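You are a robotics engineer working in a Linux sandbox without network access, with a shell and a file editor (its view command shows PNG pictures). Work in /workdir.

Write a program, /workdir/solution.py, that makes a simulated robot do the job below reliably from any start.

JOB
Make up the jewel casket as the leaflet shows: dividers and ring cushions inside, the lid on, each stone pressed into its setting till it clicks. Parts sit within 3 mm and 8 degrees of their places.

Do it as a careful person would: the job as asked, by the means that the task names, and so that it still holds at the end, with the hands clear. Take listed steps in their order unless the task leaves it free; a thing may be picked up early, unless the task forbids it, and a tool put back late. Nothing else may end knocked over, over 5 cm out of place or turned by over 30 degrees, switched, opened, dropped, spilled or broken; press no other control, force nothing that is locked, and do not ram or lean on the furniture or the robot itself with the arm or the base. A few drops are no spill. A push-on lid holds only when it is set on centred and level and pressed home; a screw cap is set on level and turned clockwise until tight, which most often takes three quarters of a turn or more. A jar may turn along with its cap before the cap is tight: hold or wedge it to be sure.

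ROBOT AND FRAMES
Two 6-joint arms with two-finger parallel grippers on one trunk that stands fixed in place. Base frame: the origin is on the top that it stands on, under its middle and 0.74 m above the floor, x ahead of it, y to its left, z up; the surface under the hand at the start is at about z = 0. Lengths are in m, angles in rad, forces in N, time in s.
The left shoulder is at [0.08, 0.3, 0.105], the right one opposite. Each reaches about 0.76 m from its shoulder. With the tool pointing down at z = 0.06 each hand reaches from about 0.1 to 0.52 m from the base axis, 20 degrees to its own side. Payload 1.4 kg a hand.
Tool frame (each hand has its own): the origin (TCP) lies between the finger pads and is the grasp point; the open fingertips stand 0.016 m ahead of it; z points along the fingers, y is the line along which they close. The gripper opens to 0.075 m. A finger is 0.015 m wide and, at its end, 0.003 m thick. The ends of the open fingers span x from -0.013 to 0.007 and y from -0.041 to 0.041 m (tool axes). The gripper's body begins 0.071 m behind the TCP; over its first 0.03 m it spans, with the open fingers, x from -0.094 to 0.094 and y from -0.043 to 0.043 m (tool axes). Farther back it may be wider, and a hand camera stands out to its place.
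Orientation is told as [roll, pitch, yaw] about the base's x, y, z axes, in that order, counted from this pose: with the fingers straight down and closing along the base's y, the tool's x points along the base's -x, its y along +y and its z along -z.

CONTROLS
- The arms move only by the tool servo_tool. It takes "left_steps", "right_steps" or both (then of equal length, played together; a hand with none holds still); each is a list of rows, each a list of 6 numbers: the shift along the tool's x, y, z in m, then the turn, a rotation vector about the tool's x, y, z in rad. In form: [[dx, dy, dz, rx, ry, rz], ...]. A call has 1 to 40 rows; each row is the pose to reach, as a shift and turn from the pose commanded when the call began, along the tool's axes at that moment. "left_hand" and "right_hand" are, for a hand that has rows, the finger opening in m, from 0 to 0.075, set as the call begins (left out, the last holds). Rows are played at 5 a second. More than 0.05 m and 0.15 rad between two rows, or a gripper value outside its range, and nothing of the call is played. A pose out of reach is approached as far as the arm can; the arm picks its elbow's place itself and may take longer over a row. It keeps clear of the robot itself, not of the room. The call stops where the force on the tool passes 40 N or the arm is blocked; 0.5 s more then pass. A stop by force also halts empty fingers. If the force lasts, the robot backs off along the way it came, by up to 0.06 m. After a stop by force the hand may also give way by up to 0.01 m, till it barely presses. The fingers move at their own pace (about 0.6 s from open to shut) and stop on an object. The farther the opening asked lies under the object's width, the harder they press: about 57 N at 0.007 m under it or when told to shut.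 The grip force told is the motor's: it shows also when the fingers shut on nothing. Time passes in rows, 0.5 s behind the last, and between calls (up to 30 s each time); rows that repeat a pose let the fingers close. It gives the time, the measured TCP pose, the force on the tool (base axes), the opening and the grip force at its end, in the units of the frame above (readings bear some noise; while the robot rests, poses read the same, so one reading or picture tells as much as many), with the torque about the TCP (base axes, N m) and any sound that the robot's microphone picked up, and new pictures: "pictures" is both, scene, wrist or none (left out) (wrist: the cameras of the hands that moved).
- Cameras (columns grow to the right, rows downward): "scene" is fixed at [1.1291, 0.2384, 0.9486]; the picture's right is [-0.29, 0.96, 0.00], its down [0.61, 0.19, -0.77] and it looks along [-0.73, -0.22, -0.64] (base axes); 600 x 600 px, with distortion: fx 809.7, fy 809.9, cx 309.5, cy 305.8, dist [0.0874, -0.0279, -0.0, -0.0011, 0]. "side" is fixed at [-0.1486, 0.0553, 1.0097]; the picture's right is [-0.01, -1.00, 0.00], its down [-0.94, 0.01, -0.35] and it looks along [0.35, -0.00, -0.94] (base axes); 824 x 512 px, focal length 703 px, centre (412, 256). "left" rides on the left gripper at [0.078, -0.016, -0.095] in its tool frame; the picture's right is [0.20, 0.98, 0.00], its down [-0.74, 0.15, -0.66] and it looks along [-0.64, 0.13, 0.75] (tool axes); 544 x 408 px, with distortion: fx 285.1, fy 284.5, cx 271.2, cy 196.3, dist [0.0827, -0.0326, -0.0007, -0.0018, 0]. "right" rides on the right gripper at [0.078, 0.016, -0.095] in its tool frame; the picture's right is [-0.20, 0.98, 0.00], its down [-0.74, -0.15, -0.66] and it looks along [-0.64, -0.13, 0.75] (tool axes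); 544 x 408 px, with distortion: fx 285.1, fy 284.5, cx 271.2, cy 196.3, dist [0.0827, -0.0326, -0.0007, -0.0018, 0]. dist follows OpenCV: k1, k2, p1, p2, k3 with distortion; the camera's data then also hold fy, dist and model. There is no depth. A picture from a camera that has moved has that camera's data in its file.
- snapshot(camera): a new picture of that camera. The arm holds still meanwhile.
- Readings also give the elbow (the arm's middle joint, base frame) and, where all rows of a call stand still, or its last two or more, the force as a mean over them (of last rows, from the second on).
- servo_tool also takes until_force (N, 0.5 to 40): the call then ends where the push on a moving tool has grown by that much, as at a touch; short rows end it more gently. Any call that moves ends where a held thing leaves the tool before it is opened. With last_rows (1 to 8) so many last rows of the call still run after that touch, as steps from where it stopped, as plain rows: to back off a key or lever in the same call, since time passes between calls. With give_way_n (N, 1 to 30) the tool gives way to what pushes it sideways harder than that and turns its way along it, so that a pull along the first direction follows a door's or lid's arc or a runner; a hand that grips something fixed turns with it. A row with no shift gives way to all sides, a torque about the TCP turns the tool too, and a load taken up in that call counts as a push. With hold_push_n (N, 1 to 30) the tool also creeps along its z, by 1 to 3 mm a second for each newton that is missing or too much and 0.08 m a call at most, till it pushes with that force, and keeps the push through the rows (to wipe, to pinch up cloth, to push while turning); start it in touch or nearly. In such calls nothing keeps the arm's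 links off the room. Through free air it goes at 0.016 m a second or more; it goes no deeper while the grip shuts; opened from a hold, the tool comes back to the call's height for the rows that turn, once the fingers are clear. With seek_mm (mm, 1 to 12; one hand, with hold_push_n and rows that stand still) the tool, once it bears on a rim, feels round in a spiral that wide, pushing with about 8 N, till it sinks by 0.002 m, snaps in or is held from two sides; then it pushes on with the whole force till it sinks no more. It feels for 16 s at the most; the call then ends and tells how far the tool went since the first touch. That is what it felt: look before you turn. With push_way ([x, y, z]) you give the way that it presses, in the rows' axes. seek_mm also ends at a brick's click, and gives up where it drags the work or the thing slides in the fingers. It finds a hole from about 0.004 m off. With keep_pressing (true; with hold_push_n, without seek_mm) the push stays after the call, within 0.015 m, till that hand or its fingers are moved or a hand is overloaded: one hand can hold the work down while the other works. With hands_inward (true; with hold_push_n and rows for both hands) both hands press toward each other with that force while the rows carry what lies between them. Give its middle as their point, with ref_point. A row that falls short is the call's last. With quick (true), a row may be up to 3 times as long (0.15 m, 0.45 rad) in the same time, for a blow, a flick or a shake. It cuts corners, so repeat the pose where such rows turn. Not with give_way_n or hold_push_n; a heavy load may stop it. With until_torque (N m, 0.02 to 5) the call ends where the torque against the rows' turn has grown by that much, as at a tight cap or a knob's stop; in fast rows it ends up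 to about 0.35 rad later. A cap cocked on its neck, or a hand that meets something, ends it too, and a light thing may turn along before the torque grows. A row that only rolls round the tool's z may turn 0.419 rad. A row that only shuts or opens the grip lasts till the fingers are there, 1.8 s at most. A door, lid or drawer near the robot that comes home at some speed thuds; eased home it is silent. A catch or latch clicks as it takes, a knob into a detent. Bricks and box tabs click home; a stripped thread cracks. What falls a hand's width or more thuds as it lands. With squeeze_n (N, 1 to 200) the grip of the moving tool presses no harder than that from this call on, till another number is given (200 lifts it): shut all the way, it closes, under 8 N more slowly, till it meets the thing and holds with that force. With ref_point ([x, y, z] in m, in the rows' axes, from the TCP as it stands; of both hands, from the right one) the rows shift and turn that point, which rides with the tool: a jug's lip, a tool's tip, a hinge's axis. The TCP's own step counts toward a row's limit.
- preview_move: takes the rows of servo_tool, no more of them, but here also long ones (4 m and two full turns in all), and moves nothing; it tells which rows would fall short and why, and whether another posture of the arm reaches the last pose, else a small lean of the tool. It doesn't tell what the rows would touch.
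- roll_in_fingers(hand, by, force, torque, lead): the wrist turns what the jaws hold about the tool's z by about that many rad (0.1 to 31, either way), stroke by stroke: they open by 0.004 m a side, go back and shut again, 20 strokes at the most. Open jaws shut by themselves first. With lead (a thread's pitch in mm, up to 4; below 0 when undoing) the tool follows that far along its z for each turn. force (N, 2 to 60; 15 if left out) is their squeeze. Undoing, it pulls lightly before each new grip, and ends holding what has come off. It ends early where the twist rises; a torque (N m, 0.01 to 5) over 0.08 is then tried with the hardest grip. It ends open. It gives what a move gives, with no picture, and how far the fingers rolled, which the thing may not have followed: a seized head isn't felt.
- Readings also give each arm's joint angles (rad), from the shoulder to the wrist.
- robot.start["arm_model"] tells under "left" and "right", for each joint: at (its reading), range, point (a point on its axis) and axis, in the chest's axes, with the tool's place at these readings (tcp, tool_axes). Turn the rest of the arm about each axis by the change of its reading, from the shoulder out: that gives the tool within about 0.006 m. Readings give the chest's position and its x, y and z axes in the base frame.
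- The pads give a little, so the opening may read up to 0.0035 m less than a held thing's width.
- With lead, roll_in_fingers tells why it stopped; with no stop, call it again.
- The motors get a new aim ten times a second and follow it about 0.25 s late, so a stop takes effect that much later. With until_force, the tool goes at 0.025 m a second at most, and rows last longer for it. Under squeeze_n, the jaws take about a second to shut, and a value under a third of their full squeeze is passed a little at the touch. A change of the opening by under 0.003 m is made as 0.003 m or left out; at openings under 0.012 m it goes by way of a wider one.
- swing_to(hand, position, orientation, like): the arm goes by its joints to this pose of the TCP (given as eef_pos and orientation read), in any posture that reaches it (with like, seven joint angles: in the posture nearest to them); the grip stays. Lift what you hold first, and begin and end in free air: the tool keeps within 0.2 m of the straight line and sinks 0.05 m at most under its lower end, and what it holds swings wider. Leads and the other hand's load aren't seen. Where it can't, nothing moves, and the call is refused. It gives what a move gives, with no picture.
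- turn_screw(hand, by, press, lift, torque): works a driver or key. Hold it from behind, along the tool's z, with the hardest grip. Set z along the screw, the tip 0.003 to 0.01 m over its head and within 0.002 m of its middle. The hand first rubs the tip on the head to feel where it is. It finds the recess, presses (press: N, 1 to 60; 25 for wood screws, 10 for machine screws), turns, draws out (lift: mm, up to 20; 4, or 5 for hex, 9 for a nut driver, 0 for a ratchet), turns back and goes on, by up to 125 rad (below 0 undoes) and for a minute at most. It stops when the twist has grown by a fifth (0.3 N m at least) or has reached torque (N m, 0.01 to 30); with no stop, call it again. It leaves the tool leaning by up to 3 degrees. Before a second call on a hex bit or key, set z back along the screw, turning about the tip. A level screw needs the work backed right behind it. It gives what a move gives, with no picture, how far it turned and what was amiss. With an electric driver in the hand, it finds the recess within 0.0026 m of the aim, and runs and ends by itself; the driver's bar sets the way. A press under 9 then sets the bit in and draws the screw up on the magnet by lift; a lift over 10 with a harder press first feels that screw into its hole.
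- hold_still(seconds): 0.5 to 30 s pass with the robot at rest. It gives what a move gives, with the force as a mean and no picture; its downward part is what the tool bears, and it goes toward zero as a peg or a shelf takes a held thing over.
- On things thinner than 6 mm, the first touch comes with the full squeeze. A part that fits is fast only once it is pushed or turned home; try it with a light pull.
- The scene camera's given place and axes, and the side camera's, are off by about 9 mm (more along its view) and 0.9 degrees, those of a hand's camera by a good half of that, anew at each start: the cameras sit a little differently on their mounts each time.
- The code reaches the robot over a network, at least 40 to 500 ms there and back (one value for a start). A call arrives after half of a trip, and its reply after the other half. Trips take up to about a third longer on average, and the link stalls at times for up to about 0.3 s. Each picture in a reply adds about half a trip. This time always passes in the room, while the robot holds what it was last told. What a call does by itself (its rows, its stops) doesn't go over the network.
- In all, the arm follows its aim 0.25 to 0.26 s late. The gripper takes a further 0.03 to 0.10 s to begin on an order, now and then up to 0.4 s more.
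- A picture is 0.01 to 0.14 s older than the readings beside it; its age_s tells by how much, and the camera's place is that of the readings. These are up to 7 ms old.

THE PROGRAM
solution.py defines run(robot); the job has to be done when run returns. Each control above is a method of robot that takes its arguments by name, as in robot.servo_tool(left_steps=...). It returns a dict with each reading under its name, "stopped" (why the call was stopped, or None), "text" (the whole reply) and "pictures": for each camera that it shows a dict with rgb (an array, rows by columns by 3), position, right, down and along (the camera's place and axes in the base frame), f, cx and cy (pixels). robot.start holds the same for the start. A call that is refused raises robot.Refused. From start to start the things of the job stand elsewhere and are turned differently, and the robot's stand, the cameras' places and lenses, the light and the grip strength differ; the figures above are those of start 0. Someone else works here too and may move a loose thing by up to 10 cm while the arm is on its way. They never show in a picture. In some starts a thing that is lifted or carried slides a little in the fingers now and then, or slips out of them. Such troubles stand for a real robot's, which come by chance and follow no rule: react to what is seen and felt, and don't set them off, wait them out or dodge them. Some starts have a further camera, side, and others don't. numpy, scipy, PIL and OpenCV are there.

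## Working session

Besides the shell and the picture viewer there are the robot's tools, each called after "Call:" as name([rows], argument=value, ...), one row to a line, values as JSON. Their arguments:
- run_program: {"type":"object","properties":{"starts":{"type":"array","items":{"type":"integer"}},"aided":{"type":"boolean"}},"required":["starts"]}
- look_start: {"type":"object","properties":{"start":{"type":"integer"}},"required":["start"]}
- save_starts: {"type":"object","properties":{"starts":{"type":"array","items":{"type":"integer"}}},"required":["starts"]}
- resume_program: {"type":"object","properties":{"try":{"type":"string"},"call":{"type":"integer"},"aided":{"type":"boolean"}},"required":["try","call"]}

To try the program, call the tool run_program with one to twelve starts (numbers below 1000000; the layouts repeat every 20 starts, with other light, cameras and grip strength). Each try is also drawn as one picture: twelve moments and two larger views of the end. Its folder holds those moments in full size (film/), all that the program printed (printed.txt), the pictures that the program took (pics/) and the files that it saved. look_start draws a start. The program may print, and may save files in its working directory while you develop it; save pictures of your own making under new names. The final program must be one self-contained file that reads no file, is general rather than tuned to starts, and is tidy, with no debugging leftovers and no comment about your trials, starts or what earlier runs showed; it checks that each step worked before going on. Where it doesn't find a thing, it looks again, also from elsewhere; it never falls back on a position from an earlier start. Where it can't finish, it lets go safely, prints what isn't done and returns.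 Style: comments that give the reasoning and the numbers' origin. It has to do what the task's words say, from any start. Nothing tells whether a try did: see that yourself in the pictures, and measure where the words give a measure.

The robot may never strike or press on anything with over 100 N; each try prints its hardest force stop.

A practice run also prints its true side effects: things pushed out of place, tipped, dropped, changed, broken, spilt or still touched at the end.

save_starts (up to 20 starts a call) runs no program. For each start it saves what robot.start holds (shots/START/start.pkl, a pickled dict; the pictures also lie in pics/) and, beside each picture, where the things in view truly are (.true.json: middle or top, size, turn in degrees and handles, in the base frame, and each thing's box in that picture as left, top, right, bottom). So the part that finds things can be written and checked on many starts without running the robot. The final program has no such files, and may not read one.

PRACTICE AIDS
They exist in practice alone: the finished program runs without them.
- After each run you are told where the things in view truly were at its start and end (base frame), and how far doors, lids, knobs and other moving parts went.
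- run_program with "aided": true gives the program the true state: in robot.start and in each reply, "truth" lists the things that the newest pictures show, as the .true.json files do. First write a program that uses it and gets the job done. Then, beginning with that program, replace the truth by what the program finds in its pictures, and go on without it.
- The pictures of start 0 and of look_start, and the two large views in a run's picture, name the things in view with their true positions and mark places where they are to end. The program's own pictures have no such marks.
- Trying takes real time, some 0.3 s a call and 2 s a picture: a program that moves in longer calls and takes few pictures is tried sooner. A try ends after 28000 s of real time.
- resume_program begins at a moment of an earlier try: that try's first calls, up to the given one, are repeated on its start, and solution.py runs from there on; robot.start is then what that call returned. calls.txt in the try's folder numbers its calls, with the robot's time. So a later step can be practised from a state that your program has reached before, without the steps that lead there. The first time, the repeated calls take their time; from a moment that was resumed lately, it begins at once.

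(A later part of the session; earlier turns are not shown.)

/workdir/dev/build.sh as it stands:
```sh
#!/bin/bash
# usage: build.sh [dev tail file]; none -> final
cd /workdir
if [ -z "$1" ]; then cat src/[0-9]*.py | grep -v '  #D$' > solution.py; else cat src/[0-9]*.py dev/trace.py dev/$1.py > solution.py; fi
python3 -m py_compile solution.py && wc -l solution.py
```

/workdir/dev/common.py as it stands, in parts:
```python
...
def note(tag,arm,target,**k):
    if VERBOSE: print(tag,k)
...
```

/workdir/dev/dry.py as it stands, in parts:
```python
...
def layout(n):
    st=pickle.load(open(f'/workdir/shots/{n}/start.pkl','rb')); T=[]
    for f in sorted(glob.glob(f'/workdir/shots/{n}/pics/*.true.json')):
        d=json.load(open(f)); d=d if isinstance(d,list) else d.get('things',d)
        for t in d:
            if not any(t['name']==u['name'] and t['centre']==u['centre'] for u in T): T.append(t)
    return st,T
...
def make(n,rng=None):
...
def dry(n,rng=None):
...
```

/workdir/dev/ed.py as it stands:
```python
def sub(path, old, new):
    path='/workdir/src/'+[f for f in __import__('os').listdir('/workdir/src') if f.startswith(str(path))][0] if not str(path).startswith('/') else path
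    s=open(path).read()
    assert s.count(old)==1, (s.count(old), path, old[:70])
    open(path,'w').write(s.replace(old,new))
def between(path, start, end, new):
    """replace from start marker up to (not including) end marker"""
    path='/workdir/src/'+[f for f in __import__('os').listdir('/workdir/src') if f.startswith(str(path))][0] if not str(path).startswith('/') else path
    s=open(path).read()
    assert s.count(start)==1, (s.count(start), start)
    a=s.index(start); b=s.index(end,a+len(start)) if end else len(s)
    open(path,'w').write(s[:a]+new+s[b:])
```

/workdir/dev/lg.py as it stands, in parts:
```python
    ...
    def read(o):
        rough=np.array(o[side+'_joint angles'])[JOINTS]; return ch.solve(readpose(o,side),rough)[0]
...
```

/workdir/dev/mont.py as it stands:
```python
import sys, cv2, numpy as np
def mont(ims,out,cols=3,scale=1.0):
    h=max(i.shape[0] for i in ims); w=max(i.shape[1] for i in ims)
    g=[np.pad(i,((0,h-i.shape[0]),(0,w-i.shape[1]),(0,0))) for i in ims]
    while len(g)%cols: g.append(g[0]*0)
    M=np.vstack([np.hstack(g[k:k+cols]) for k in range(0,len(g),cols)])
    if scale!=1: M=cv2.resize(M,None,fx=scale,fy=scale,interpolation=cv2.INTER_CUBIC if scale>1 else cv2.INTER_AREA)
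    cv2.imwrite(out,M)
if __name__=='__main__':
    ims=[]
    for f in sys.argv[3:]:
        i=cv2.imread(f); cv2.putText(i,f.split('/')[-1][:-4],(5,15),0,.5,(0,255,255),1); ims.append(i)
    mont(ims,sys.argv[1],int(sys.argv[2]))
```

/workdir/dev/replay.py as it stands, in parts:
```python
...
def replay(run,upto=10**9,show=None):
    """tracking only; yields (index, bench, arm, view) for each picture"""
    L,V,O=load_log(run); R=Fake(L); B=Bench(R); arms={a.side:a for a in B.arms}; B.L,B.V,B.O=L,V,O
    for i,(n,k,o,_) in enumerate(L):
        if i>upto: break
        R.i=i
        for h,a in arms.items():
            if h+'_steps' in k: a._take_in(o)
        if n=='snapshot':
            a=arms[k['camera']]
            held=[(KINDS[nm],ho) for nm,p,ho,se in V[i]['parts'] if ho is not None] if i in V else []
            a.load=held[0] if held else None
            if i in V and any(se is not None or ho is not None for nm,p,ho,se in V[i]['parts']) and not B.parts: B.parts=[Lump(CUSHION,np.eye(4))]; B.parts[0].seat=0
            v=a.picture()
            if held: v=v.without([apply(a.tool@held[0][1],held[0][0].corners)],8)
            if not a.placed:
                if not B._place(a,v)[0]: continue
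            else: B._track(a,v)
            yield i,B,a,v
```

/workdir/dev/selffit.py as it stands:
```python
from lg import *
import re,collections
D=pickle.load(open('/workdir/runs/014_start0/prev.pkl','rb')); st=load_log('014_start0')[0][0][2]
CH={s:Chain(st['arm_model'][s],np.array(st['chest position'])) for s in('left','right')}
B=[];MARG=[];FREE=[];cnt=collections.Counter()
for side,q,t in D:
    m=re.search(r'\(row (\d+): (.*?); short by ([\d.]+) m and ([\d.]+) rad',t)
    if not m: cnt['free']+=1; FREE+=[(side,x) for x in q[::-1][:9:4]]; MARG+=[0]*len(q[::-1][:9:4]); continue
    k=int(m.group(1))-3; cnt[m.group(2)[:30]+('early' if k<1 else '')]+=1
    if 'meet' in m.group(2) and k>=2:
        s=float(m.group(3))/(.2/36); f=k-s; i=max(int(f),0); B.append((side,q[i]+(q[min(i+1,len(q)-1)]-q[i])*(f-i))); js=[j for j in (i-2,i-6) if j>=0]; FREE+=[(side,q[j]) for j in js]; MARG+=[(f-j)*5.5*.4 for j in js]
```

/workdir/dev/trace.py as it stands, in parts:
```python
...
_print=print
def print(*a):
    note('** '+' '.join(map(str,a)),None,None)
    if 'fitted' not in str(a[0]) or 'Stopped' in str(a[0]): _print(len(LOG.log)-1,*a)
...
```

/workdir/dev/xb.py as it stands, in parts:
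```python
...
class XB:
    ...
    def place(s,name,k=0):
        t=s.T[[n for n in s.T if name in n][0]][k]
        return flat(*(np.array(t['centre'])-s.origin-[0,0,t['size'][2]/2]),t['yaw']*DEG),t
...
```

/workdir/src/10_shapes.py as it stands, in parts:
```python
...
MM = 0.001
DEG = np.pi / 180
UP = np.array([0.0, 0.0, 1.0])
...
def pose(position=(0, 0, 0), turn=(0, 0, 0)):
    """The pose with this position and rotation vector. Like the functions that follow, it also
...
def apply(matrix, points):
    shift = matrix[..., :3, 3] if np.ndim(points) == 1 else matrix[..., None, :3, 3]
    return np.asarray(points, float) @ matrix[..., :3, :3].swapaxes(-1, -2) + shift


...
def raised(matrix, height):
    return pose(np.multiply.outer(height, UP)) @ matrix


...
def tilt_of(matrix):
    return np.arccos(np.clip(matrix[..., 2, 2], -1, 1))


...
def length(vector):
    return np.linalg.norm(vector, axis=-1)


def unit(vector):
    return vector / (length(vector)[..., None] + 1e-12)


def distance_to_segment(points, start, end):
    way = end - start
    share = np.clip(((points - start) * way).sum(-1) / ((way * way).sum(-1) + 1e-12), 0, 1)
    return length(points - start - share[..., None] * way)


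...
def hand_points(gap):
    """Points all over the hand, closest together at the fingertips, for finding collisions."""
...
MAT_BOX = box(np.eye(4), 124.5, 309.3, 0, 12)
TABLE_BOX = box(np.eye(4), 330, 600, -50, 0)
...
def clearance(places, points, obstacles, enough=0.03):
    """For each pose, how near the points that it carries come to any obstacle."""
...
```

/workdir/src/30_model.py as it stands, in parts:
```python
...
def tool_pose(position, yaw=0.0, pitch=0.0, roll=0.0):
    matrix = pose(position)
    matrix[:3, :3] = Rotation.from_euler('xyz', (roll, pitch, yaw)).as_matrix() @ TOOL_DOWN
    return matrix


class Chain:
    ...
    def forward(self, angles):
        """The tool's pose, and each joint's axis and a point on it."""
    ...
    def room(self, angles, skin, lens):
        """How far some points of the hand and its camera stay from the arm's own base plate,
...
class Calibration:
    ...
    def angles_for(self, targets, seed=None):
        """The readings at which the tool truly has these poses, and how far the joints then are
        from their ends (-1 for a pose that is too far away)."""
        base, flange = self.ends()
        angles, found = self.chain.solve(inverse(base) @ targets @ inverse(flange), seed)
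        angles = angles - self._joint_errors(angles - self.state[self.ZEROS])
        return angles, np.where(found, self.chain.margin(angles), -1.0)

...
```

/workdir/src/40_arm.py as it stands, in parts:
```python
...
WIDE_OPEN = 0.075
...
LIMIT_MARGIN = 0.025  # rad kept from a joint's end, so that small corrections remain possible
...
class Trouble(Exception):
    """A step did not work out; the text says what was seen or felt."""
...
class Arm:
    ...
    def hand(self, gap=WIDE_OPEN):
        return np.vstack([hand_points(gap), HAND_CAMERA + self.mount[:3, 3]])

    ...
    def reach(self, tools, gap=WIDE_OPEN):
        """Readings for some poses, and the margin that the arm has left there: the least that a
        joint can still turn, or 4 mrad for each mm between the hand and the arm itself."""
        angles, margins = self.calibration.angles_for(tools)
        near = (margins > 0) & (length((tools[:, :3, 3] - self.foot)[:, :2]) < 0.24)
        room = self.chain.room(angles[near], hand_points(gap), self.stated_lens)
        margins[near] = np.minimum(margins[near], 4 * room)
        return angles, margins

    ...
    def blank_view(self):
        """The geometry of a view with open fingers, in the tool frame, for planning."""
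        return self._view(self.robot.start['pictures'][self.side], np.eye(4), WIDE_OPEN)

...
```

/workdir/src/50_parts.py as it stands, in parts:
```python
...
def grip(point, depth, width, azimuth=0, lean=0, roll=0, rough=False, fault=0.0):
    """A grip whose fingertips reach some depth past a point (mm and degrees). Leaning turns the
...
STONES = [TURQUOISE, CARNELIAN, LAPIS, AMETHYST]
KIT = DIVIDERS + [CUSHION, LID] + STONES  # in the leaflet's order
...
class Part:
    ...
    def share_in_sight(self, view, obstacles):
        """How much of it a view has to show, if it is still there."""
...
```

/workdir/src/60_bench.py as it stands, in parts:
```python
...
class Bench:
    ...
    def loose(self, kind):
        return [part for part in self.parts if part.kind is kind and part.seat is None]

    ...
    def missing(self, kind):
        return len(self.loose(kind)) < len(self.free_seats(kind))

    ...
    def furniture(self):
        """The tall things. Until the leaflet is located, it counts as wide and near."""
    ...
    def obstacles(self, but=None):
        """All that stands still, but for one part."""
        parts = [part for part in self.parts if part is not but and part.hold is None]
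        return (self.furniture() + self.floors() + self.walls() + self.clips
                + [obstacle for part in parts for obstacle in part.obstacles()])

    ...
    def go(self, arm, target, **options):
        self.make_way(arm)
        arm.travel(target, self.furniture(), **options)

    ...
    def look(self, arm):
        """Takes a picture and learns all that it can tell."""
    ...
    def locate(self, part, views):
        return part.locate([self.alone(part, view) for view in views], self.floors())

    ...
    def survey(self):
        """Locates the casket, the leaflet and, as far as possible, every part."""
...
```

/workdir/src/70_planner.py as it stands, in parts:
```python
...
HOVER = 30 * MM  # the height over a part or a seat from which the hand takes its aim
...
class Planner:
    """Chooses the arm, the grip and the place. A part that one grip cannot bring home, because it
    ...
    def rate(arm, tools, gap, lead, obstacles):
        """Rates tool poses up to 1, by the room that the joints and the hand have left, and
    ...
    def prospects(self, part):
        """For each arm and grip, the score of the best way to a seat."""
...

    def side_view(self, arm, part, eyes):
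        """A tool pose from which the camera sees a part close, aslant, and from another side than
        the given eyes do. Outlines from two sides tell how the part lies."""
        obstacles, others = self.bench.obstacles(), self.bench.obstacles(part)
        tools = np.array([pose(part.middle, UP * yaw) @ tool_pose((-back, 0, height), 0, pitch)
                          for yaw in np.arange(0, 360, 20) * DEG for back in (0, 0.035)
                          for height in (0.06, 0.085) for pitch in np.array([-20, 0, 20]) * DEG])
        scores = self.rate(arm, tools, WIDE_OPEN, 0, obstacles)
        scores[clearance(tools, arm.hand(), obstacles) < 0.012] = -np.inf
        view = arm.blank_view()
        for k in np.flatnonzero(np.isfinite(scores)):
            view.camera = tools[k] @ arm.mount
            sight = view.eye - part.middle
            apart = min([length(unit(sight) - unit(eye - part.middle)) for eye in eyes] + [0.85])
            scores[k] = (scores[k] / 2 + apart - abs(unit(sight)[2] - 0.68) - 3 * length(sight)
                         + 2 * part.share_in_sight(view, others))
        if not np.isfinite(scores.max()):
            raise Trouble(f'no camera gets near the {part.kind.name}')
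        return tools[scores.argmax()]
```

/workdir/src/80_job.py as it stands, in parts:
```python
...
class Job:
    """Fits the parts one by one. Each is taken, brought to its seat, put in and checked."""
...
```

```bash
cd /workdir; cat > tmp/a1.py <<'E'
import sys; sys.path.insert(0,'/workdir/dev')
exec(open('/workdir/dev/dry.py').read().split("if __name__")[0])
for n in range(20):
    B=make(n); 
    for p in B.parts:
        d=[length((p.middle-a.foot)[:2]) for a in B.arms]
        if min(d)<.135 or min(d)>.42: print(n,p.kind.name,np.round(p.middle*1e3),np.round(np.array(d)*1e3),'tilt',round(tilt_of(p.place)/DEG),'rel',np.round((p.middle-B.arms[np.argmin(d)].foot)[:2]*1e3))
print(B.arms[0].chain.points, B.arms[0].chain.limits)
E
python3 tmp/a1.py
```

```text
0 carnelian [-101. -319.    7.] [105. 626.] tilt 0 rel [104. -17.]
1 carnelian [-152. -238.    7.] [109. 644.] tilt 0 rel [103. -36.]
2 amethyst [ 175. -283.    7.] [431. 723.] tilt 0 rel [430.  19.]
3 turquoise [74. 56. 19.] [451. 440.] tilt 0 rel [ 329. -292.]
3 carnelian [-158. -205.    7.] [108. 561.] tilt 0 rel [97. 47.]
4 cushion [-139.  268.   18.] [582. 120.] tilt 30 rel [116. -30.]
4 turquoise [-169. -205.    7.] [130. 510.] tilt 0 rel [86. 97.]
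5 turquoise [-139. -257.    7.] [ 86. 658.] tilt 0 rel [ 66. -55.]
6 turquoise [-166.  216.    7.] [525. 121.] tilt 0 rel [ 89. -82.]
6 turquoise [-152. -255.    7.] [113. 563.] tilt 0 rel [103.  47.]
7 carnelian [ 122. -335.    7.] [443. 914.] tilt 0 rel [ 377. -233.]
10 cushion [137. 247.  18.] [596. 420.] tilt 25 rel [ 392. -151.]
10 turquoise [-168. -170.    7.] [ 93. 575.] tilt 0 rel [87. 32.]
10 lapis [ 74. 109.  19.] [453. 438.] tilt 0 rel [ 329. -289.]
12 turquoise [-171. -226.    7.] [113. 531.] tilt 0 rel [84. 76.]
14 turquoise [-159. -121.    7.] [126. 528.] tilt 0 rel [96. 81.]
14 carnelian [-159. -244.    7.] [105. 649.] tilt 0 rel [ 96. -42.]
15 turquoise [-151. -232.    7.] [125. 540.] tilt 0 rel [104.  70.]
19 long divider [-85. 200.  23.] [565. 129.] tilt 0 rel [120. -48.]
19 carnelian [-160.  125.    7.] [479. 131.] tilt 0 rel [  45. -123.]
[[ 0.06  -0.3    0.064]
 [ 0.08  -0.3    0.105]
 [ 0.197 -0.299  0.342]
 [ 0.449 -0.297  0.359]
 [ 0.486 -0.297  0.284]
 [ 0.446 -0.297  0.25 ]] [[-2.583  3.019]
 [-1.536  2.059]
 [ 0.035  3.054]
 [-1.536  1.536]
 [ 0.035  3.107]
 [-2.059  2.059]]
```

```bash
cd /workdir; cat > tmp/a2.py <<'E'
import sys; sys.path.insert(0,'/workdir/dev')
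exec(open('/workdir/dev/dry.py').read().split("if __name__")[0])
for n in (5,10,0,1):
    B=make(n); a=B.arms[0]
    p=min([p for p in B.parts if p.kind in STONES],key=lambda p:length((p.middle-a.foot)[:2]))
    out=p.middle-a.foot; az0=np.arctan2(out[1],out[0]); R=[]
    G=[(az,le,ro) for az in range(-180,180,15) for le in range(-42,43,6) for ro in (0,-12,12,-22,22)]
    T=np.array([pose(p.place[:3,3],UP*az0)@grip((0,0,7),1.9,14,az,le,ro).pose for az,le,ro in G])
    q,m=a.calibration.angles_for(T); room=a.chain.room(q,hand_points(.025),a.stated_lens)
    cl=clearance(T,a.hand(.025),B.obstacles(p))
    cl2=clearance(T,a.hand(.025),B.furniture())
    ok=(m>.01)&(cl>.0005)
    o=np.argsort(-np.where(ok,room,-1))[:8]
    print(n,p.kind.name,round(az0/DEG)); 
    for k in o: print('  ',G[k],'room %.0f margin %.2f cl %.0f %.0f'%(room[k]*1e3,m[k],cl[k]*1e3,cl2[k]*1e3),np.round(q[k],2))
    ok0=ok&(np.array(G)[:,2]==0)&(np.abs(np.array(G)[:,1])<25)
    o=np.argsort(-np.where(ok0,room,-1))[:3]
    for k in o: print('  *',G[k],'room %.0f margin %.2f cl %.0f %.0f'%(room[k]*1e3,m[k],cl[k]*1e3,cl2[k]*1e3),np.round(q[k],2))
E
python3 tmp/a2.py
```

```text
5 turquoise -40
   (60, 0, 12) room -10 margin 0.42 cl 1 3 [-0.56 -0.39  2.58  1.12  1.44 -0.92]
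   (165, 24, 22) room -39 margin 0.25 cl -29 -29 [ 0.89 -0.38  2.8   1.23  1.84 -1.15]
   (165, 30, 0) room -37 margin 0.14 cl -40 -40 [ 1.72 -0.67  2.91  1.38  1.79 -0.4 ]
   (165, 30, -12) room -43 margin 0.12 cl -40 -40 [ 2.52 -0.65  2.93  1.42  1.61  0.29]
   (165, 30, 12) room -39 margin 0.19 cl -45 -45 [ 1.24 -0.49  2.87  1.26  1.85 -0.82]
   (165, 30, -22) room -41 margin -0.03 cl -42 -42 [ 3.05 -0.46  2.92  1.32  1.46  0.72]
   (165, 30, 22) room -40 margin 0.24 cl -28 -28 [ 1.02 -0.27  2.81  1.18  1.85 -0.98]
   (165, 36, 0) room -40 margin 0.13 cl -40 -40 [ 1.82 -0.45  2.92  1.27  1.78 -0.3 ]
  * (-180, -42, 0) room 7 margin -1.08 cl -3 17 [-0.7  -0.02  2.44  1.46  1.57  3.14]
  * (-180, -42, -12) room 6 margin -0.92 cl -3 16 [-0.91 -0.    2.43  1.46  1.51  2.98]
  * (-180, -42, 12) room 7 margin -0.92 cl -4 16 [-0.48 -0.    2.43  1.46  1.63 -2.98]Traceback (most recent call last):
  File "/workdir/tmp/a2.py", line 4, in <module>
    B=make(n); a=B.arms[0]
  File "<string>", line 13, in make
TypeError: 'list' object is not callable
```

```bash
cd /workdir; cat > tmp/a2.py <<'E'
import sys; sys.path.insert(0,'/workdir/dev')
exec(open('/workdir/dev/dry.py').read().split("if __name__")[0])
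for n in (5,10,0):
    B=make(n); a=B.arms[0]
    p=min([p for p in B.parts if p.kind in STONES],key=lambda p:length((p.middle-a.foot)[:2]))
    out=p.middle-a.foot; az0=np.arctan2(out[1],out[0])
    G=[(az,le,ro) for az in range(-180,180,15) for le in range(-42,43,6) for ro in (0,-12,12,-22,22,-30,30)]
    T=np.array([pose(p.place[:3,3],UP*az0)@grip((0,0,7),1.3,14,az,le,ro).pose for az,le,ro in G])
    q,m=a.calibration.angles_for(T); room=a.chain.room(q,hand_points(.021),a.stated_lens)
    cl=clearance(T,a.hand(.021),[TABLE_BOX,MAT_BOX])
    cl2=clearance(T,a.hand(.021),B.furniture())
    ok=(m>.01)
    print(n,p.kind.name,round(az0/DEG),ok.sum()); 
    for nm,sel in (('all',ok),('floor',ok&(cl>.0005))):
      for k in np.argsort(-np.where(sel,room,-1))[:5]: print('  ',nm,G[k],'room %.0f margin %.2f cl %.0f %.0f'%(room[k]*1e3,m[k],cl[k]*1e3,cl2[k]*1e3),np.round(q[k],2))
E
python3 tmp/a2.py
```

```text
5 turquoise -40 1778
   all (45, 24, 22) room 15 margin 0.34 cl -4 14 [-0.56  0.14  2.37  1.19  1.5  -0.59]
   all (45, 18, 30) room 15 margin 0.32 cl -4 30 [-0.7   0.15  2.36  1.22  1.41 -0.75]
   all (60, 42, 30) room 15 margin 0.22 cl -18 30 [-0.39  0.48  2.23  1.31  1.59 -0.52]
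   all (45, 18, 22) room 15 margin 0.36 cl -2 14 [-0.6   0.04  2.4   1.17  1.47 -0.66]
   all (45, 42, 12) room 15 margin 0.29 cl -6 20 [-0.35  0.37  2.28  1.25  1.66 -0.32]
   floor (-45, 24, 0) room 4 margin 0.43 cl 1 6 [-1.15 -0.05  2.48  1.11  1.44  0.31]
   floor (-45, 30, 0) room 4 margin 0.40 cl 1 8 [-1.17  0.08  2.43  1.14  1.42  0.27]
   floor (-45, 18, 0) room 4 margin 0.45 cl 1 6 [-1.12 -0.18  2.52  1.09  1.46  0.35]
   floor (30, 6, 22) room 1 margin 0.41 cl 1 -3 [-0.86 -0.15  2.49  1.13  1.34 -0.7 ]
   floor (-45, 12, 0) room 1 margin 0.47 cl 1 6 [-1.08 -0.31  2.57  1.07  1.49  0.4 ]
10 turquoise 20 1833
   all (-30, 24, -30) room 36 margin 0.30 cl -1 30 [0.46 0.25 2.29 1.23 1.76 0.59]
   all (-30, 30, -22) room 36 margin 0.31 cl 0 30 [0.34 0.26 2.29 1.23 1.67 0.44]
   all (-30, 36, -22) room 36 margin 0.27 cl -6 30 [0.32 0.36 2.24 1.26 1.65 0.39]
   all (-30, 42, -12) room 36 margin 0.26 cl -6 30 [0.18 0.4  2.23 1.27 1.54 0.26]
   all (-30, 30, -30) room 36 margin 0.27 cl -6 30 [0.43 0.33 2.25 1.26 1.74 0.52]
   floor (-30, 30, -12) room 34 margin 0.35 cl 2 15 [0.21 0.19 2.33 1.19 1.58 0.33]
   floor (-45, 30, -12) room 32 margin 0.35 cl 2 28 [0.06 0.17 2.35 1.18 1.52 0.42]
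   floor (-45, 24, -12) room 31 margin 0.38 cl 2 26 [0.09 0.06 2.39 1.15 1.55 0.48]
   floor (-45, 36, 0) room 30 margin 0.36 cl 2 13 [-0.13  0.21  2.36  1.17  1.39  0.25]
   floor (-60, 30, -12) room 30 margin 0.37 cl 2 30 [-0.1   0.14  2.38  1.17  1.47  0.51]
0 carnelian -9 1844
   all (-30, 42, -30) room 50 margin 0.18 cl -18 30 [-0.13  0.54  2.11  1.36  1.69  0.41]
   all (-30, 36, -30) room 49 margin 0.22 cl -7 30 [-0.11  0.46  2.15  1.32  1.71  0.46]
   all (-30, 42, -22) room 49 margin 0.21 cl -10 30 [-0.21  0.49  2.13  1.33  1.62  0.34]
   all (-30, 30, -30) room 49 margin 0.25 cl -6 30 [-0.08  0.37  2.2   1.28  1.74  0.52]
   all (60, 42, 30) room 48 margin 0.19 cl -18 30 [ 0.12  0.53  2.14  1.35  1.61 -0.54]
   floor (-75, 42, 0) room 30 margin 0.39 cl 2 30 [-0.96  0.25  2.41  1.14  1.23  0.4 ]
   floor (-90, 12, -22) room 29 margin 0.36 cl 1 30 [-0.58 -0.04  2.43  1.18  1.55  1.1 ]
   floor (-90, 6, -22) room 29 margin 0.35 cl 1 30 [-0.5  -0.09  2.45  1.18  1.6   1.22]
   floor (-90, 0, -22) room 28 margin 0.34 cl 1 30 [-0.41 -0.13  2.45  1.19  1.66  1.34]
   floor (-75, 6, -22) room 28 margin 0.36 cl 1 30 [-0.38 -0.07  2.42  1.17  1.66  1.09]
```

```bash
cd /workdir; cut -c1-900 runs/014_start0/printed.txt | head; cat > tmp/a3.py <<'E'
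import sys; sys.path.insert(0,'/workdir/dev')
exec(open('/workdir/dev/selffit.py').read())
print(cnt)
for i in (5,9,30): print(D[i][2][:500])
from collections import Counter
# which capsule limits, and residual distribution at boundary
def parts(ch,q,skin,lens):
    tool,_,points=ch.forward(q)
    plate=ch.points[0]*(1,1,0)+np.array([(0,-78,22),(0,78,22)])*MM
    sh,el=points[1:2],points[2:3]
    hand=apply(tool,np.vstack([skin,lens+np.array([4,0,-15])*MM])); th=np.r_[np.zeros(len(skin)),19*MM]
    out=[]
    for s,e,r in ((*plate,45),(sh,sh,50),(sh,el,34)):
        d=distance_to_segment(hand,s,e)-th-r*MM; k=d.argmin(); out.append((d[k],k,hand[k]-ch.points[0]*(1,1,0),np.vstack([skin,lens])[k]))
    return out
for side,q in B:
    lens=np.array([.078,.016 if side=='right' else -.016,-.095])
    o=parts(CH[side],q,hand_points(.075),lens); j=np.argmin([x[0] for x in o])
    if j==0 and o[0][3][2]>-.03: print(side[0],'%.0f'%(o[0][0]*1e3),np.round(o[0][2]*1e3),np.round(o[0][3]*1e3))
E
python3 tmp/a3.py | head -70
```

```text
dict_keys(['stopped', 'text', 'right hand would fall short', 'truth', 'pictures']) right hand would fall short: row 21, 22, 23, 24, 25, 26, 27, 28, 29, 30, 31, 32, 33, 34, 35, 36 (row 21: the arm would meet the robot's body; short by 0.009 m and 0.0 rad; no clear posture reaches the last pose from here)
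dict_keys(['stopped', 'text', 'right hand would fall short', 'truth', 'pictures']) right hand would fall short: row 32, 33, 34, 35, 36, 37 (row 32: the arm would meet the robot's body; short by 0.008 m and 0.0 rad; no clear posture reaches the last pose from here)
dict_keys(['stopped', 'text', 'right hand would fall short', 'truth', 'pictures']) right hand would fall short: row 23, 24, 25, 26, 27, 28, 29, 30, 31, 32, 33, 34, 35, 36, 37, 38, 39 (row 23: the arm would meet the robot's body; short by 0.004 m and 0.0 rad; no clear posture reaches the last pose from here)
dict_keys(['stopped', 'text', 'left hand would fall short', 'truth', 'pictures']) left hand would fall short: row 18, 19, 20, 21, 22, 23, 24, 25, 26, 27, 28 (row 18: the arm would meet the robot's body; short by 0.004 m and 0.0 rad; no clear posture reaches the last pose from here)
dict_keys(['stopped', 'text', 'left hand would fall short', 'truth', 'pictures']) left hand would fall short: row 22, 23, 24, 25, 26, 27, 28, 29, 30, 31, 32, 33, 34, 35, 36, 37, 38, 39 (row 22: the arm would meet the robot's body; short by 0.007 m and 0.0 rad; no clear posture reaches the last pose from here)
dict_keys(['stopped', 'text', 'left hand would fall short', 'truth', 'pictures']) left hand would fall short: row 3, 4, 5, 6, 7, 8, 9, 10, 11, 12, 13, 14, 15, 16, 17, 18, 19, 20, 21, 22, 23, 24, 25, 26, 27, 28, 29, 30, 31, 32, 33, 34, 35, 36, 37, 38, 39 (row 3: joint 6 at its end (1 is at the shoulder); short by 0.065 m and 2.217 rad; no clear posture reaches the last pose from here)
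calls 1 pics 4 cpu 3
Counter({"the arm would meet the robot's": 390, 'free': 111, "the arm would meet the robot'searly": 30, 'joint 6 at its end (1 is at thearly': 9})
right hand would fall short: row 24, 25, 26, 27, 28, 29, 30 (row 24: the arm would meet the robot's body; short by 0.003 m and 0.0 rad; no clear posture reaches the last pose from here)
every row is in reach
right hand would fall short: row 3, 4, 5 (row 3: the arm would meet the robot's body; short by 0.014 m and 0.035 rad; another posture of the arm reaches the last pose)
r 2 [  35. -100.   45.] [  4. -40.  14.]
r 4 [  18. -111.   53.] [  6. -50. -23.]
r -0 [  23. -116.   30.] [  6. -42.   4.]
r -3 [ 16. 117.  27.] [  6. -42.   8.]
r -5 [  0. -67.  62.] [  7. -37.  14.]
r 2 [47. 79. 18.] [ 7. 40. 14.]
r 8 [   3. -125.   46.] [-37. -40. -23.]
r 1 [ -5. 115.  48.] [ 7. 37. 14.]
r -9 [  11. -111.   32.] [  7. -40.  14.]
r 6 [26. 90. 64.] [ 7. 40. 14.]
r -0 [37. 94. 42.] [  7. -37.  14.]
r 1 [  11. -118.   42.] [  7. -41.  11.]
r -1 [  12. -111.   49.] [  7. -40.  14.]
r -4 [  7. 114.  40.] [ 7. 37. 14.]
r -1 [43. 81. 32.] [  7. -40.  14.]
r -1 [ 42. -50.  34.] [  7. -40.  14.]
r 4 [ 19. 114.  50.] [ 4. 40. 14.]
r -3 [ 33. -97.  38.] [ 7. 40. 14.]
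r 0 [ 28. 110.  36.] [  7. -40.  14.]
r -3 [38. 93. 33.] [  7. -37.  14.]
r -3 [  8. 114.  43.] [ 7. 40. 14.]
r 5 [ 22. 119.  40.] [  6. -50. -23.]
r 12 [  41. -105.   51.] [-37. -40. -23.]
r 0 [  18. -111.   46.] [  7. -40.  14.]
r 4 [   8. -110.   58.] [  7. -40.  14.]
r 9 [ 43. -93.  50.] [ -4. -38.  14.]
r 3 [ 33. 112.  26.] [-10.  38.   8.]
r 3 [ 40. 101.  35.] [  6.  47. -14.]
r -6 [  17. -112.   29.] [  6. -43.  -1.]
r 5 [-11. 113.  56.] [ 7. 37. 14.]
r -1 [  20. -108.   47.] [  7. -40.  14.]
r 3 [46. 91. 31.] [ 3. 40. 11.]
r -6 [ 19. 112.  28.] [ 7. 40. 14.]
r -1 [  9. 120.  30.] [ 7. 40. 14.]
r -0 [44. 83. 23.] [  7. -38.   8.]
r -2 [  3. 114.  45.] [ 7. 37. 14.]
r 4 [ 39. 106.  30.] [-4. 38. 14.]
r -2 [  8. -80.  64.] [ 7. 40. 14.]
r 3 [ 47. -65.  31.] [  7. -40.  14.]
r 2 [  40. -103.   24.] [ -7. -38.  11.]
r 3 [ -4. 122.  41.] [  7. -41.  11.]
r 5 [ 23. 100.  61.] [  7. -40.  14.]
r 4 [ 41. -83.  50.] [  7. -40.  14.]
r 8 [36. 95. 58.] [  7. -37.  14.]
r 3 [41. 86. 45.] [  7. -37.  14.]
r 5 [ 24. 120.  36.] [-11.  43. -14.]
r 6 [ 16. 110.  59.] [  7. -40.  14.]
r -0 [38. 94. 39.] [  7. -40.  14.]
r 6 [  23. -103.   60.] [ 7. 40. 14.]
r -2 [42. 82. 20.] [  7. -38.   8.]
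r 7 [ 31. 105.  54.] [  6. -47. -14.]
r -6 [ 39. -79.  15.] [ 7. 37. 14.]
l -2 [  8. 114.  45.] [  7. -40.  14.]
l 0 [ 14. 115.  44.] [  6.  47. -14.]
l 7 [ -10. -114.   57.] [  7. -40.  14.]
l -5 [ 22. 111.  27.] [-7. 38. 11.]
l -0 [40. 98. 27.] [  6. -42.   4.]
l 2 [  13. -114.   49.] [  7. -40.  14.]
l 6 [ 39. 100.  47.] [-7. 38. 11.]
l 11 [ 42. -86.  57.] [ 7. 40. 14.]
l 3 [ 18. 122.  12.] [ 7. 37. 14.]
l -2 [ 14. 111.  45.] [ 7. 40. 14.]
l -4 [36. 98. 26.] [ 6. 42.  8.]
l -5 [ 36. -95.  27.] [  7. -37.  14.]
l -2 [37. 96. 34.] [ 7. 40. 14.]
l 0 [  32. -110.   27.] [ 6. 42.  8.]
```

Call:
save_starts(starts=[25,45,65,85,105])

```text
shots/25: start.pkl, pics/000_scene.true.json, pics/000_right.true.json, pics/000_left.true.json, pics/000_side.true.json
shots/45: start.pkl, pics/000_scene.true.json, pics/000_right.true.json, pics/000_left.true.json, pics/000_side.true.json
shots/65: start.pkl, pics/000_scene.true.json, pics/000_right.true.json, pics/000_left.true.json, pics/000_side.true.json
shots/85: start.pkl, pics/000_scene.true.json, pics/000_right.true.json, pics/000_left.true.json, pics/000_side.true.json
shots/105: start.pkl, pics/000_scene.true.json, pics/000_right.true.json, pics/000_left.true.json, pics/000_side.true.json
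```

```bash
cd /workdir; cat > tmp/a4.py <<'E'
import sys; sys.path.insert(0,'/workdir/dev')
exec(open('/workdir/dev/dry.py').read().split("if __name__")[0])
for n in (5,25,45,65,85,105):
    st,T=layout(n)
    print(n,[(t['name'][:9],t['centre'][:2]) for t in T if 'turq' in t['name'] or 'long' in t['name']], st['chest position'])
E
python3 tmp/a4.py
```

```text
5 [('long divi', [0.18, 0.102]), ('round tur', [0.144, 0.02]), ('round tur', [0.126, -0.355]), ('round tur', [0.258, -0.323]), ('round tur', [0.187, -0.422])] [0.0003, -0.0001, 0.105]
25 [('long divi', [0.18, 0.102]), ('round tur', [0.144, 0.02]), ('round tur', [0.126, -0.355]), ('round tur', [0.258, -0.323]), ('round tur', [0.187, -0.422])] [0.0001, -0.0001, 0.105]
45 [('long divi', [0.18, 0.102]), ('round tur', [0.144, 0.02]), ('round tur', [0.126, -0.355]), ('round tur', [0.258, -0.323]), ('round tur', [0.187, -0.422])] [-0.0001, -0.0001, 0.105]
65 [('long divi', [0.18, 0.102]), ('round tur', [0.144, 0.02]), ('round tur', [0.126, -0.355]), ('round tur', [0.258, -0.323]), ('round tur', [0.187, -0.422])] [0.0, -0.0, 0.105]
85 [('long divi', [0.18, 0.102]), ('round tur', [0.144, 0.02]), ('round tur', [0.126, -0.355]), ('round tur', [0.258, -0.323]), ('round tur', [0.187, -0.422])] [0.0, 0.0001, 0.1048]
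105 [('long divi', [0.18, 0.102]), ('round tur', [0.144, 0.02]), ('round tur', [0.126, -0.355]), ('round tur', [0.258, -0.323]), ('round tur', [0.187, -0.422])] [-0.0001, -0.0, 0.1049]
```

```bash
cd /workdir; cat > tmp/a5.py <<'E'
import sys; sys.path.insert(0,'/workdir/dev')
from replay import *
for run in ['013_start%d'%k for k in range(6)]+['010_start%d'%k for k in ()]:
    try:
        for i,B,a,v in replay(run,160): pass
    except Exception as e: print('exc',e)
    print(run,[(np.round((a.foot+B.O-a.chain.points[0])[:2]*1e3), np.round(a.calibration.state[6:12]/DEG,1)) for a in B.arms])
E
sed -i 's/a.load=held\[0\] if held else None/a.load=None/' dev/replay.py; python3 tmp/a5.py
```

```text
013_start0 [(array([-11.,  -1.]), array([ 0. ,  0. ,  0.3, -3.3, -1.4,  0.4])), (array([-13.,   1.]), array([ 0.1, -0.7, -0. , -2.9,  1.5,  3. ]))]
013_start1 [(array([5., 1.]), array([-0. ,  0.4,  0. ,  0.8,  0.1, -1.9])), (array([ 7., -0.]), array([-0. , -0.2,  0.2,  1.1, -0.2,  0.6]))]
013_start2 [(array([-2., -1.]), array([-0. ,  0.3,  0.4, -1.5, -2.2, -1.1])), (array([14., -1.]), array([-0. ,  0. ,  0.3,  2.5,  0.2, -0.7]))]
013_start3 [(array([-0., -1.]), array([-0.1,  0.1,  0.2, -0.8, -2.8, -3.7])), (array([-3., -2.]), array([-0. , -0.4, -0.1, -0.9, -0. , -1.7]))]
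013_start4 [(array([7., 1.]), array([ 0. , -0.2,  0.4,  0.8,  1.3,  1.1])), (array([ 4., -0.]), array([-0. , -0.5,  0.2,  0.6, -0.2, -0.1]))]
013_start5 [(array([-3., -1.]), array([ 0. ,  0.1, -0. , -1.3, -0.6, -0.3])), (array([12., -1.]), array([ 0. , -0.1,  0.1,  2.7,  1.9,  1.4]))]
```

```bash
cd /workdir; cat > tmp/e.py <<'E'
import sys; sys.path.insert(0,'/workdir/dev')
from ed import *
sub(40,"""        joint can still turn, or 4 mrad for each mm between the hand and the arm itself.\"\"\"""",
"""        joint can still turn, or 4 mrad for each mm between the hand and the arm itself. That
        room is not known exactly, so a pose that seems to lack 3 mm of it is still worth a try.\"\"\"""")
sub(40,"margins[near] = np.minimum(margins[near], 4 * room)","margins[near] = np.minimum(margins[near], LIMIT_MARGIN + 4 * (room + 3 * MM))")
between(70,"    def side_view(self, arm, part, eyes):",None,'''    def side_view(self, arm, part, eyes, elevation=33 * DEG):
        """A tool pose from which the camera sees a part close, from low down, and from another side
        than the given eyes do. Outlines from two sides tell how the part lies."""
        obstacles, others = self.bench.obstacles(), self.bench.obstacles(part)
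        tools = np.array([pose(part.middle, UP * yaw) @ tool_pose((-back, 0, height), 0, pitch)
                          for yaw in np.arange(0, 360, 20) * DEG for back in (0, 0.03)
                          for height in (0.04, 0.06, 0.085)
                          for pitch in np.array([-34, -20, 0, 20]) * DEG])
        scores = self.rate(arm, tools, WIDE_OPEN, 0, obstacles)
        scores[clearance(tools, arm.hand(), obstacles) < 0.012] = -np.inf
        view = arm.blank_view()
        for k in np.flatnonzero(np.isfinite(scores)):
            view.camera = tools[k] @ arm.mount
            sight = view.eye - part.middle
            apart = min([length(unit(sight) - unit(eye - part.middle)) for eye in eyes] + [0.85])
            scores[k] = (scores[k] / 2 + apart - abs(np.arcsin(unit(sight)[2]) - elevation)
                         - 3 * length(sight) + 2 * part.share_in_sight(view, others))
        if not np.isfinite(scores.max()):
            raise Trouble(f'no camera gets near the {part.kind.name}')
        return tools[scores.argmax()]
''')
E
python3 tmp/e.py
cat > dev/x4.py <<'E'
def experiment(robot):
    job=Job(robot); B,P=job.bench,job.planner; B.survey(); rng=np.random.default_rng(int(robot.start['left_ft_force'][0]*1000)%1000)
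    T={}
    for l in LOG.log:
        for t in l[2].get('truth') or []: T[(t['name'],tuple(t['centre']))]=t
    L=[u for u in T.values() if 'long' in u['name']]; LOG.origin=np.array(L[0]['centre'])+[.085,-.2,-.023]
    _print('missing',[k.name for k in KIT if B.missing(k)],'extra',[k.name for k in KIT if len(B.loose(k))>len(k.seats)])
    lumps=[]
    for p in B.parts:
        if isinstance(p,Lump):
            t=min([t for t in T.values() if p.kind.name in t['name']],key=lambda t:length(t['centre']-LOG.origin-p.middle))
            lumps.append((p,t))
    up=[x for x in lumps if x[1]['tilt']<5]
    todo=[x for x in lumps if x[1]['tilt']>=5]+[up[k] for k in rng.permutation(len(up))[:2]]
    for part,t in todo:
        try:
            note('take',None,None,kind=part.kind.name,at=part.middle*1e3,true=(np.array(t['centre'])-LOG.origin)*1e3,tilt=t['tilt'],yaw=t['yaw'])
            pr=P.prospects(part); arm=min(B.arms,key=lambda arm:length(arm.foot-part.middle)); views=[]
            for step in 'aob':
                pick=P.pick(part,pr); eyes=[v.eye for v in views]
                if pick: arm,over=pick.arm,raised(pick.tool,HOVER); eyes.append(apply(over,arm.mount[:3,3]))
                if step=='o' and pick: B.go(arm,over,gap=pick.gap)
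                else: B.go(arm,P.side_view(arm,part,eyes),gap=WIDE_OPEN)
                views.append(B.look(arm))
                if part not in B.parts: B.parts.append(part)
                note('  view',None,None,step=step,elev=round(np.arcsin(unit(views[-1].eye-part.middle)[2])/DEG),dist=round(length(views[-1].eye-part.middle)*1e3))
                B.locate(part,views)
            note('  result',None,None,part=part)
        except Trouble as e: print(e)
E
python3 - <<'E'
import sys; sys.path.insert(0,'/workdir/dev')
exec(open('/workdir/dev/common.py').read())
E
bash dev/build.sh x4; python3 - <<'E'
import sys; sys.path.insert(0,'/workdir/dev')
exec(open('/workdir/dev/dry.py').read().split("if __name__")[0])
B=make(4); P=Planner(B)
for p in B.parts[:9]:
    if isinstance(p,Lump):
        a=min(B.arms,key=lambda arm:length(arm.foot-p.middle)); t0=time.time(); T=P.side_view(a,p,[]); s=apply(T,a.mount[:3,3])-p.middle; print(p.kind.name,round(np.arcsin(unit(s)[2])/DEG),round(length(s)*1e3),round(time.time()-t0,2))
E
```

```text
2410 solution.py
cushion 32 124 0.32
cushion 66 181 0.21
turquoise 32 148 0.29
turquoise 32 148 0.31
turquoise 32 148 0.39
```

Call:
run_program(starts=[20,22,24,26,27,30,31,32,35,38,39,23], aided=true)

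```text
start 20: the program ran to its end; ended at 32 s after 31 calls; force stops 0; side effects: none; picture: runs/016_start20/film.png
truly, at the start (base frame, m): long divider middle [0.18, 0.202, 0.023], turned -90.0 degrees; short divider middle [0.275, 0.137, 0.023], turned 0.0 degrees; short divider middle [0.275, 0.192, 0.023], turned 0.0 degrees; ring cushion middle [0.319, 0.34, 0.01], turned 5.0 degrees; ring cushion middle [0.373, 0.263, 0.022], turned 162.0 degrees; casket lid middle [0.317, -0.148, 0.027], turned 165.0 degrees; round turquoise stone middle [0.171, -0.193, 0.019], turned -165.0 degrees; round turquoise stone middle [0.12, 0.004, 0.007], turned -2.0 degrees; round turquoise stone middle [0.334, 0.015, 0.019], turned -134.0 degrees; round turquoise stone middle [0.39, -0.327, 0.007], turned 124.0 degrees; oval carnelian stone middle [0.116, -0.094, 0.007], turned 39.0 degrees; oval carnelian stone middle [0.164, -0.317, 0.007], turned 158.0 degrees; square lapis stone middle [0.252, -0.278, 0.019], turned -131.0 degrees; square lapis stone middle [0.357, -0.276, 0.019], turned -128.0 degrees; round amethyst stone middle [0.431, -0.275, 0.008], turned -115.0 degrees; casket leaflet middle [0.511, 0.033, 0.133], turned -90.0 degrees
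truly, at the end (base frame, m): long divider middle [0.18, 0.202, 0.023], turned -90.0 degrees; short divider middle [0.275, 0.137, 0.023], turned 0.0 degrees; short divider middle [0.275, 0.192, 0.023], turned 0.0 degrees; ring cushion middle [0.319, 0.34, 0.01], turned 5.0 degrees; ring cushion middle [0.373, 0.263, 0.022], turned 162.0 degrees; casket lid middle [0.317, -0.148, 0.027], turned 165.0 degrees; round turquoise stone middle [0.171, -0.193, 0.019], turned -165.0 degrees; round turquoise stone middle [0.12, 0.004, 0.007], turned -2.0 degrees; round turquoise stone middle [0.334, 0.015, 0.019], turned -134.0 degrees; round turquoise stone middle [0.39, -0.327, 0.007], turned 124.0 degrees; oval carnelian stone middle [0.116, -0.094, 0.007], turned 39.0 degrees; oval carnelian stone middle [0.164, -0.317, 0.007], turned 158.0 degrees; square lapis stone middle [0.252, -0.278, 0.019], turned -131.0 degrees; square lapis stone middle [0.357, -0.276, 0.019], turned -128.0 degrees; round amethyst stone middle [0.431, -0.275, 0.008], turned -115.0 degrees; casket body middle [0.265, 0.002, 0.029], turned -90.0 degrees
Traceback (most recent call last):
  File "solution.py", line 2375, in run
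    try: experiment(LOG)
         ~~~~~~~~~~^^^^^
  File "solution.py", line 2383, in experiment
    job=Job(robot); B,P=job.bench,job.planner; B.survey(); rng=np.random.default_rng(int(robot.start['left_ft_force'][0]*1000)%1000)
                                               ~~~~~~~~^^
  File "solution.py", line 1817, in survey
    views.append(self._find_casket(arm))
                 ~~~~~~~~~~~~~~~~~^^^^^
  File "solution.py", line 1780, in _find_casket
    raise Trouble(f'the {arm.side} camera did not find the casket')
<run_path>.Trouble: the left camera did not find the casket

calls 32 pics 14 cpu 3

start 22: the program ran to its end; ended at 151 s after 75 calls; force stops 0; side effects: none; picture: runs/016_start22/film.png
truly, at the start (base frame, m): long divider middle [0.23, 0.202, 0.023], turned -90.0 degrees; short divider middle [0.325, 0.137, 0.023], turned 0.0 degrees; short divider middle [0.325, 0.192, 0.023], turned 0.0 degrees; ring cushion middle [0.45, 0.314, 0.018], turned 87.0 degrees; ring cushion middle [0.266, 0.325, 0.018], turned 162.0 degrees; casket lid middle [0.377, -0.173, 0.027], turned -90.0 degrees; round turquoise stone middle [0.193, -0.241, 0.019], turned -16.0 degrees; round turquoise stone middle [0.146, -0.176, 0.007], turned -80.0 degrees; round turquoise stone middle [0.342, 0.094, 0.019], turned 124.0 degrees; round turquoise stone middle [0.388, -0.069, 0.019], turned -176.0 degrees; oval carnelian stone middle [0.22, -0.049, 0.019], turned 149.0 degrees; oval carnelian stone middle [0.25, -0.335, 0.007], turned 60.0 degrees; square lapis stone middle [0.308, -0.147, 0.019], turned 89.0 degrees; square lapis stone middle [0.405, -0.283, 0.019], turned -161.0 degrees; round amethyst stone middle [0.49, -0.281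, 0.007], turned 177.0 degrees; casket body middle [0.315, 0.002, 0.029], turned -90.0 degrees
truly, at the end (base frame, m): long divider middle [0.23, 0.202, 0.023], turned -90.0 degrees; short divider middle [0.325, 0.137, 0.023], turned 0.0 degrees; short divider middle [0.325, 0.192, 0.023], turned 0.0 degrees; ring cushion middle [0.45, 0.314, 0.018], turned 87.0 degrees; ring cushion middle [0.266, 0.325, 0.018], turned 162.0 degrees; casket lid middle [0.377, -0.173, 0.027], turned -90.0 degrees; round turquoise stone middle [0.193, -0.241, 0.019], turned -16.0 degrees; round turquoise stone middle [0.146, -0.176, 0.007], turned -80.0 degrees; round turquoise stone middle [0.342, 0.094, 0.019], turned 124.0 degrees; round turquoise stone middle [0.388, -0.069, 0.019], turned -176.0 degrees; oval carnelian stone middle [0.22, -0.049, 0.019], turned 149.0 degrees; oval carnelian stone middle [0.25, -0.335, 0.007], turned 60.0 degrees; square lapis stone middle [0.308, -0.147, 0.019], turned 89.0 degrees; square lapis stone middle [0.405, -0.283, 0.019], turned -161.0 degrees; round amethyst stone middle [0.49, -0.281, 0.007], turned 177.0 degrees; casket leaflet middle [0.569, 0.018, 0.133], turned -87.0 degrees
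missing [] extra []
Traceback (most recent call last):
  File "solution.py", line 2375, in run
    try: experiment(LOG)
         ~~~~~~~~~~^^^^^
  File "solution.py", line 2399, in experiment
    pr=P.prospects(part); arm=min(B.arms,key=lambda arm:length(arm.foot-part.middle)); views=[]
  File "solution.py", line 1921, in prospects
    scores = self._rate_puts(arm, part, holds, [grips[k].width for k in fine])[1]
             ~~~~~~~~~~~~~~~^^^^^^^^^^^^^^^^^^^^^^^^^^^^^^^^^^^^^^^^^^^^^^^^^^
  File "solution.py", line 1895, in _rate_puts
    goals = np.array([bench.seat_pose(kind, seat) for seat in seats])[:, None] @ kind.turns
                      ~~~~~~~~~~~~~~~^^^^^^^^^^^^
  File "solution.py", line 1583, in seat_pose
    return (self.lid.place if kind in STONES else self.casket) @ kind.seats[seat]
            ^^^^^^^^^^^^^^
AttributeError: 'NoneType' object has no attribute 'place'

calls 76 pics 21 cpu 12

start 24: the program ran to its end; ended at 168 s after 85 calls; force stops 0; side effects: none; picture: runs/016_start24/film.png
truly, at the start (base frame, m): long divider middle [0.23, 0.202, 0.023], turned -90.0 degrees; short divider middle [0.325, 0.137, 0.023], turned 0.0 degrees; short divider middle [0.325, 0.192, 0.023], turned 0.0 degrees; ring cushion middle [0.395, 0.253, 0.022], turned 27.0 degrees; ring cushion middle [0.176, 0.27, 0.018], turned -106.0 degrees; casket lid middle [0.377, -0.173, 0.027], turned -90.0 degrees; round turquoise stone middle [0.146, -0.203, 0.007], turned -80.0 degrees; round turquoise stone middle [0.234, -0.025, 0.019], turned 53.0 degrees; round turquoise stone middle [0.266, -0.132, 0.019], turned -113.0 degrees; round turquoise stone middle [0.259, -0.324, 0.007], turned 69.0 degrees; oval carnelian stone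 middle [0.2, 0.053, 0.019], turned 51.0 degrees; oval carnelian stone middle [0.396, -0.327, 0.007], turned -69.0 degrees; square lapis stone middle [0.301, -0.324, 0.007], turned 124.0 degrees; square lapis stone middle [0.348, -0.337, 0.007], turned 5.0 degrees; round amethyst stone middle [0.445, -0.315, 0.007], turned -147.0 degrees; casket body middle [0.315, 0.002, 0.029], turned -90.0 degrees
truly, at the end (base frame, m): long divider middle [0.23, 0.202, 0.023], turned -90.0 degrees; short divider middle [0.325, 0.137, 0.023], turned 0.0 degrees; short divider middle [0.325, 0.192, 0.023], turned 0.0 degrees; ring cushion middle [0.395, 0.253, 0.022], turned 27.0 degrees; ring cushion middle [0.176, 0.27, 0.018], turned -106.0 degrees; casket lid middle [0.377, -0.173, 0.027], turned -90.0 degrees; round turquoise stone middle [0.146, -0.203, 0.007], turned -80.0 degrees; round turquoise stone middle [0.234, -0.025, 0.019], turned 53.0 degrees; round turquoise stone middle [0.266, -0.132, 0.019], turned -113.0 degrees; round turquoise stone middle [0.259, -0.324, 0.007], turned 69.0 degrees; oval carnelian stone middle [0.2, 0.053, 0.019], turned 51.0 degrees; oval carnelian stone middle [0.396, -0.327, 0.007], turned -69.0 degrees; square lapis stone middle [0.301, -0.324, 0.007], turned 124.0 degrees; square lapis stone middle [0.348, -0.337, 0.007], turned 5.0 degrees; round amethyst stone middle [0.445, -0.315, 0.007], turned -147.0 degrees; casket body middle [0.315, 0.002, 0.029], turned -90.0 degrees
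missing ['short divider'] extra []
Traceback (most recent call last):
  File "solution.py", line 2375, in run
    try: experiment(LOG)
         ~~~~~~~~~~^^^^^
  File "solution.py", line 2399, in experiment
    pr=P.prospects(part); arm=min(B.arms,key=lambda arm:length(arm.foot-part.middle)); views=[]
  File "solution.py", line 1921, in prospects
    scores = self._rate_puts(arm, part, holds, [grips[k].width for k in fine])[1]
             ~~~~~~~~~~~~~~~^^^^^^^^^^^^^^^^^^^^^^^^^^^^^^^^^^^^^^^^^^^^^^^^^^
  File "solution.py", line 1895, in _rate_puts
    goals = np.array([bench.seat_pose(kind, seat) for seat in seats])[:, None] @ kind.turns
                      ~~~~~~~~~~~~~~~^^^^^^^^^^^^
  File "solution.py", line 1583, in seat_pose
    return (self.lid.place if kind in STONES else self.casket) @ kind.seats[seat]
            ^^^^^^^^^^^^^^
AttributeError: 'NoneType' object has no attribute 'place'

calls 86 pics 27 cpu 13

start 26: the program ran to its end; ended at 82 s after 37 calls; force stops 0; side effects: none; picture: runs/016_start26/film.png
truly, at the start (base frame, m): long divider middle [0.23, 0.202, 0.023], turned -90.0 degrees; short divider middle [0.325, 0.137, 0.023], turned 0.0 degrees; short divider middle [0.325, 0.192, 0.023], turned 0.0 degrees; ring cushion middle [0.287, 0.299, 0.022], turned 76.0 degrees; ring cushion middle [0.377, 0.3, 0.022], turned -102.0 degrees; casket lid middle [0.377, -0.173, 0.027], turned -90.0 degrees; round turquoise stone middle [0.149, 0.218, 0.007], turned 20.0 degrees; round turquoise stone middle [0.163, -0.253, 0.007], turned -24.0 degrees; round turquoise stone middle [0.39, 0.046, 0.019], turned 7.0 degrees; round turquoise stone middle [0.393, -0.323, 0.007], turned 61.0 degrees; oval carnelian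 stone middle [0.178, -0.091, 0.007], turned -61.0 degrees; oval carnelian stone middle [0.343, -0.331, 0.007], turned 52.0 degrees; square lapis stone middle [0.28, -0.123, 0.019], turned -90.0 degrees; square lapis stone middle [0.412, -0.272, 0.019], turned -129.0 degrees; round amethyst stone middle [0.326, -0.294, 0.019], turned -108.0 degrees; casket leaflet middle [0.555, 0.042, 0.133], turned -91.0 degrees
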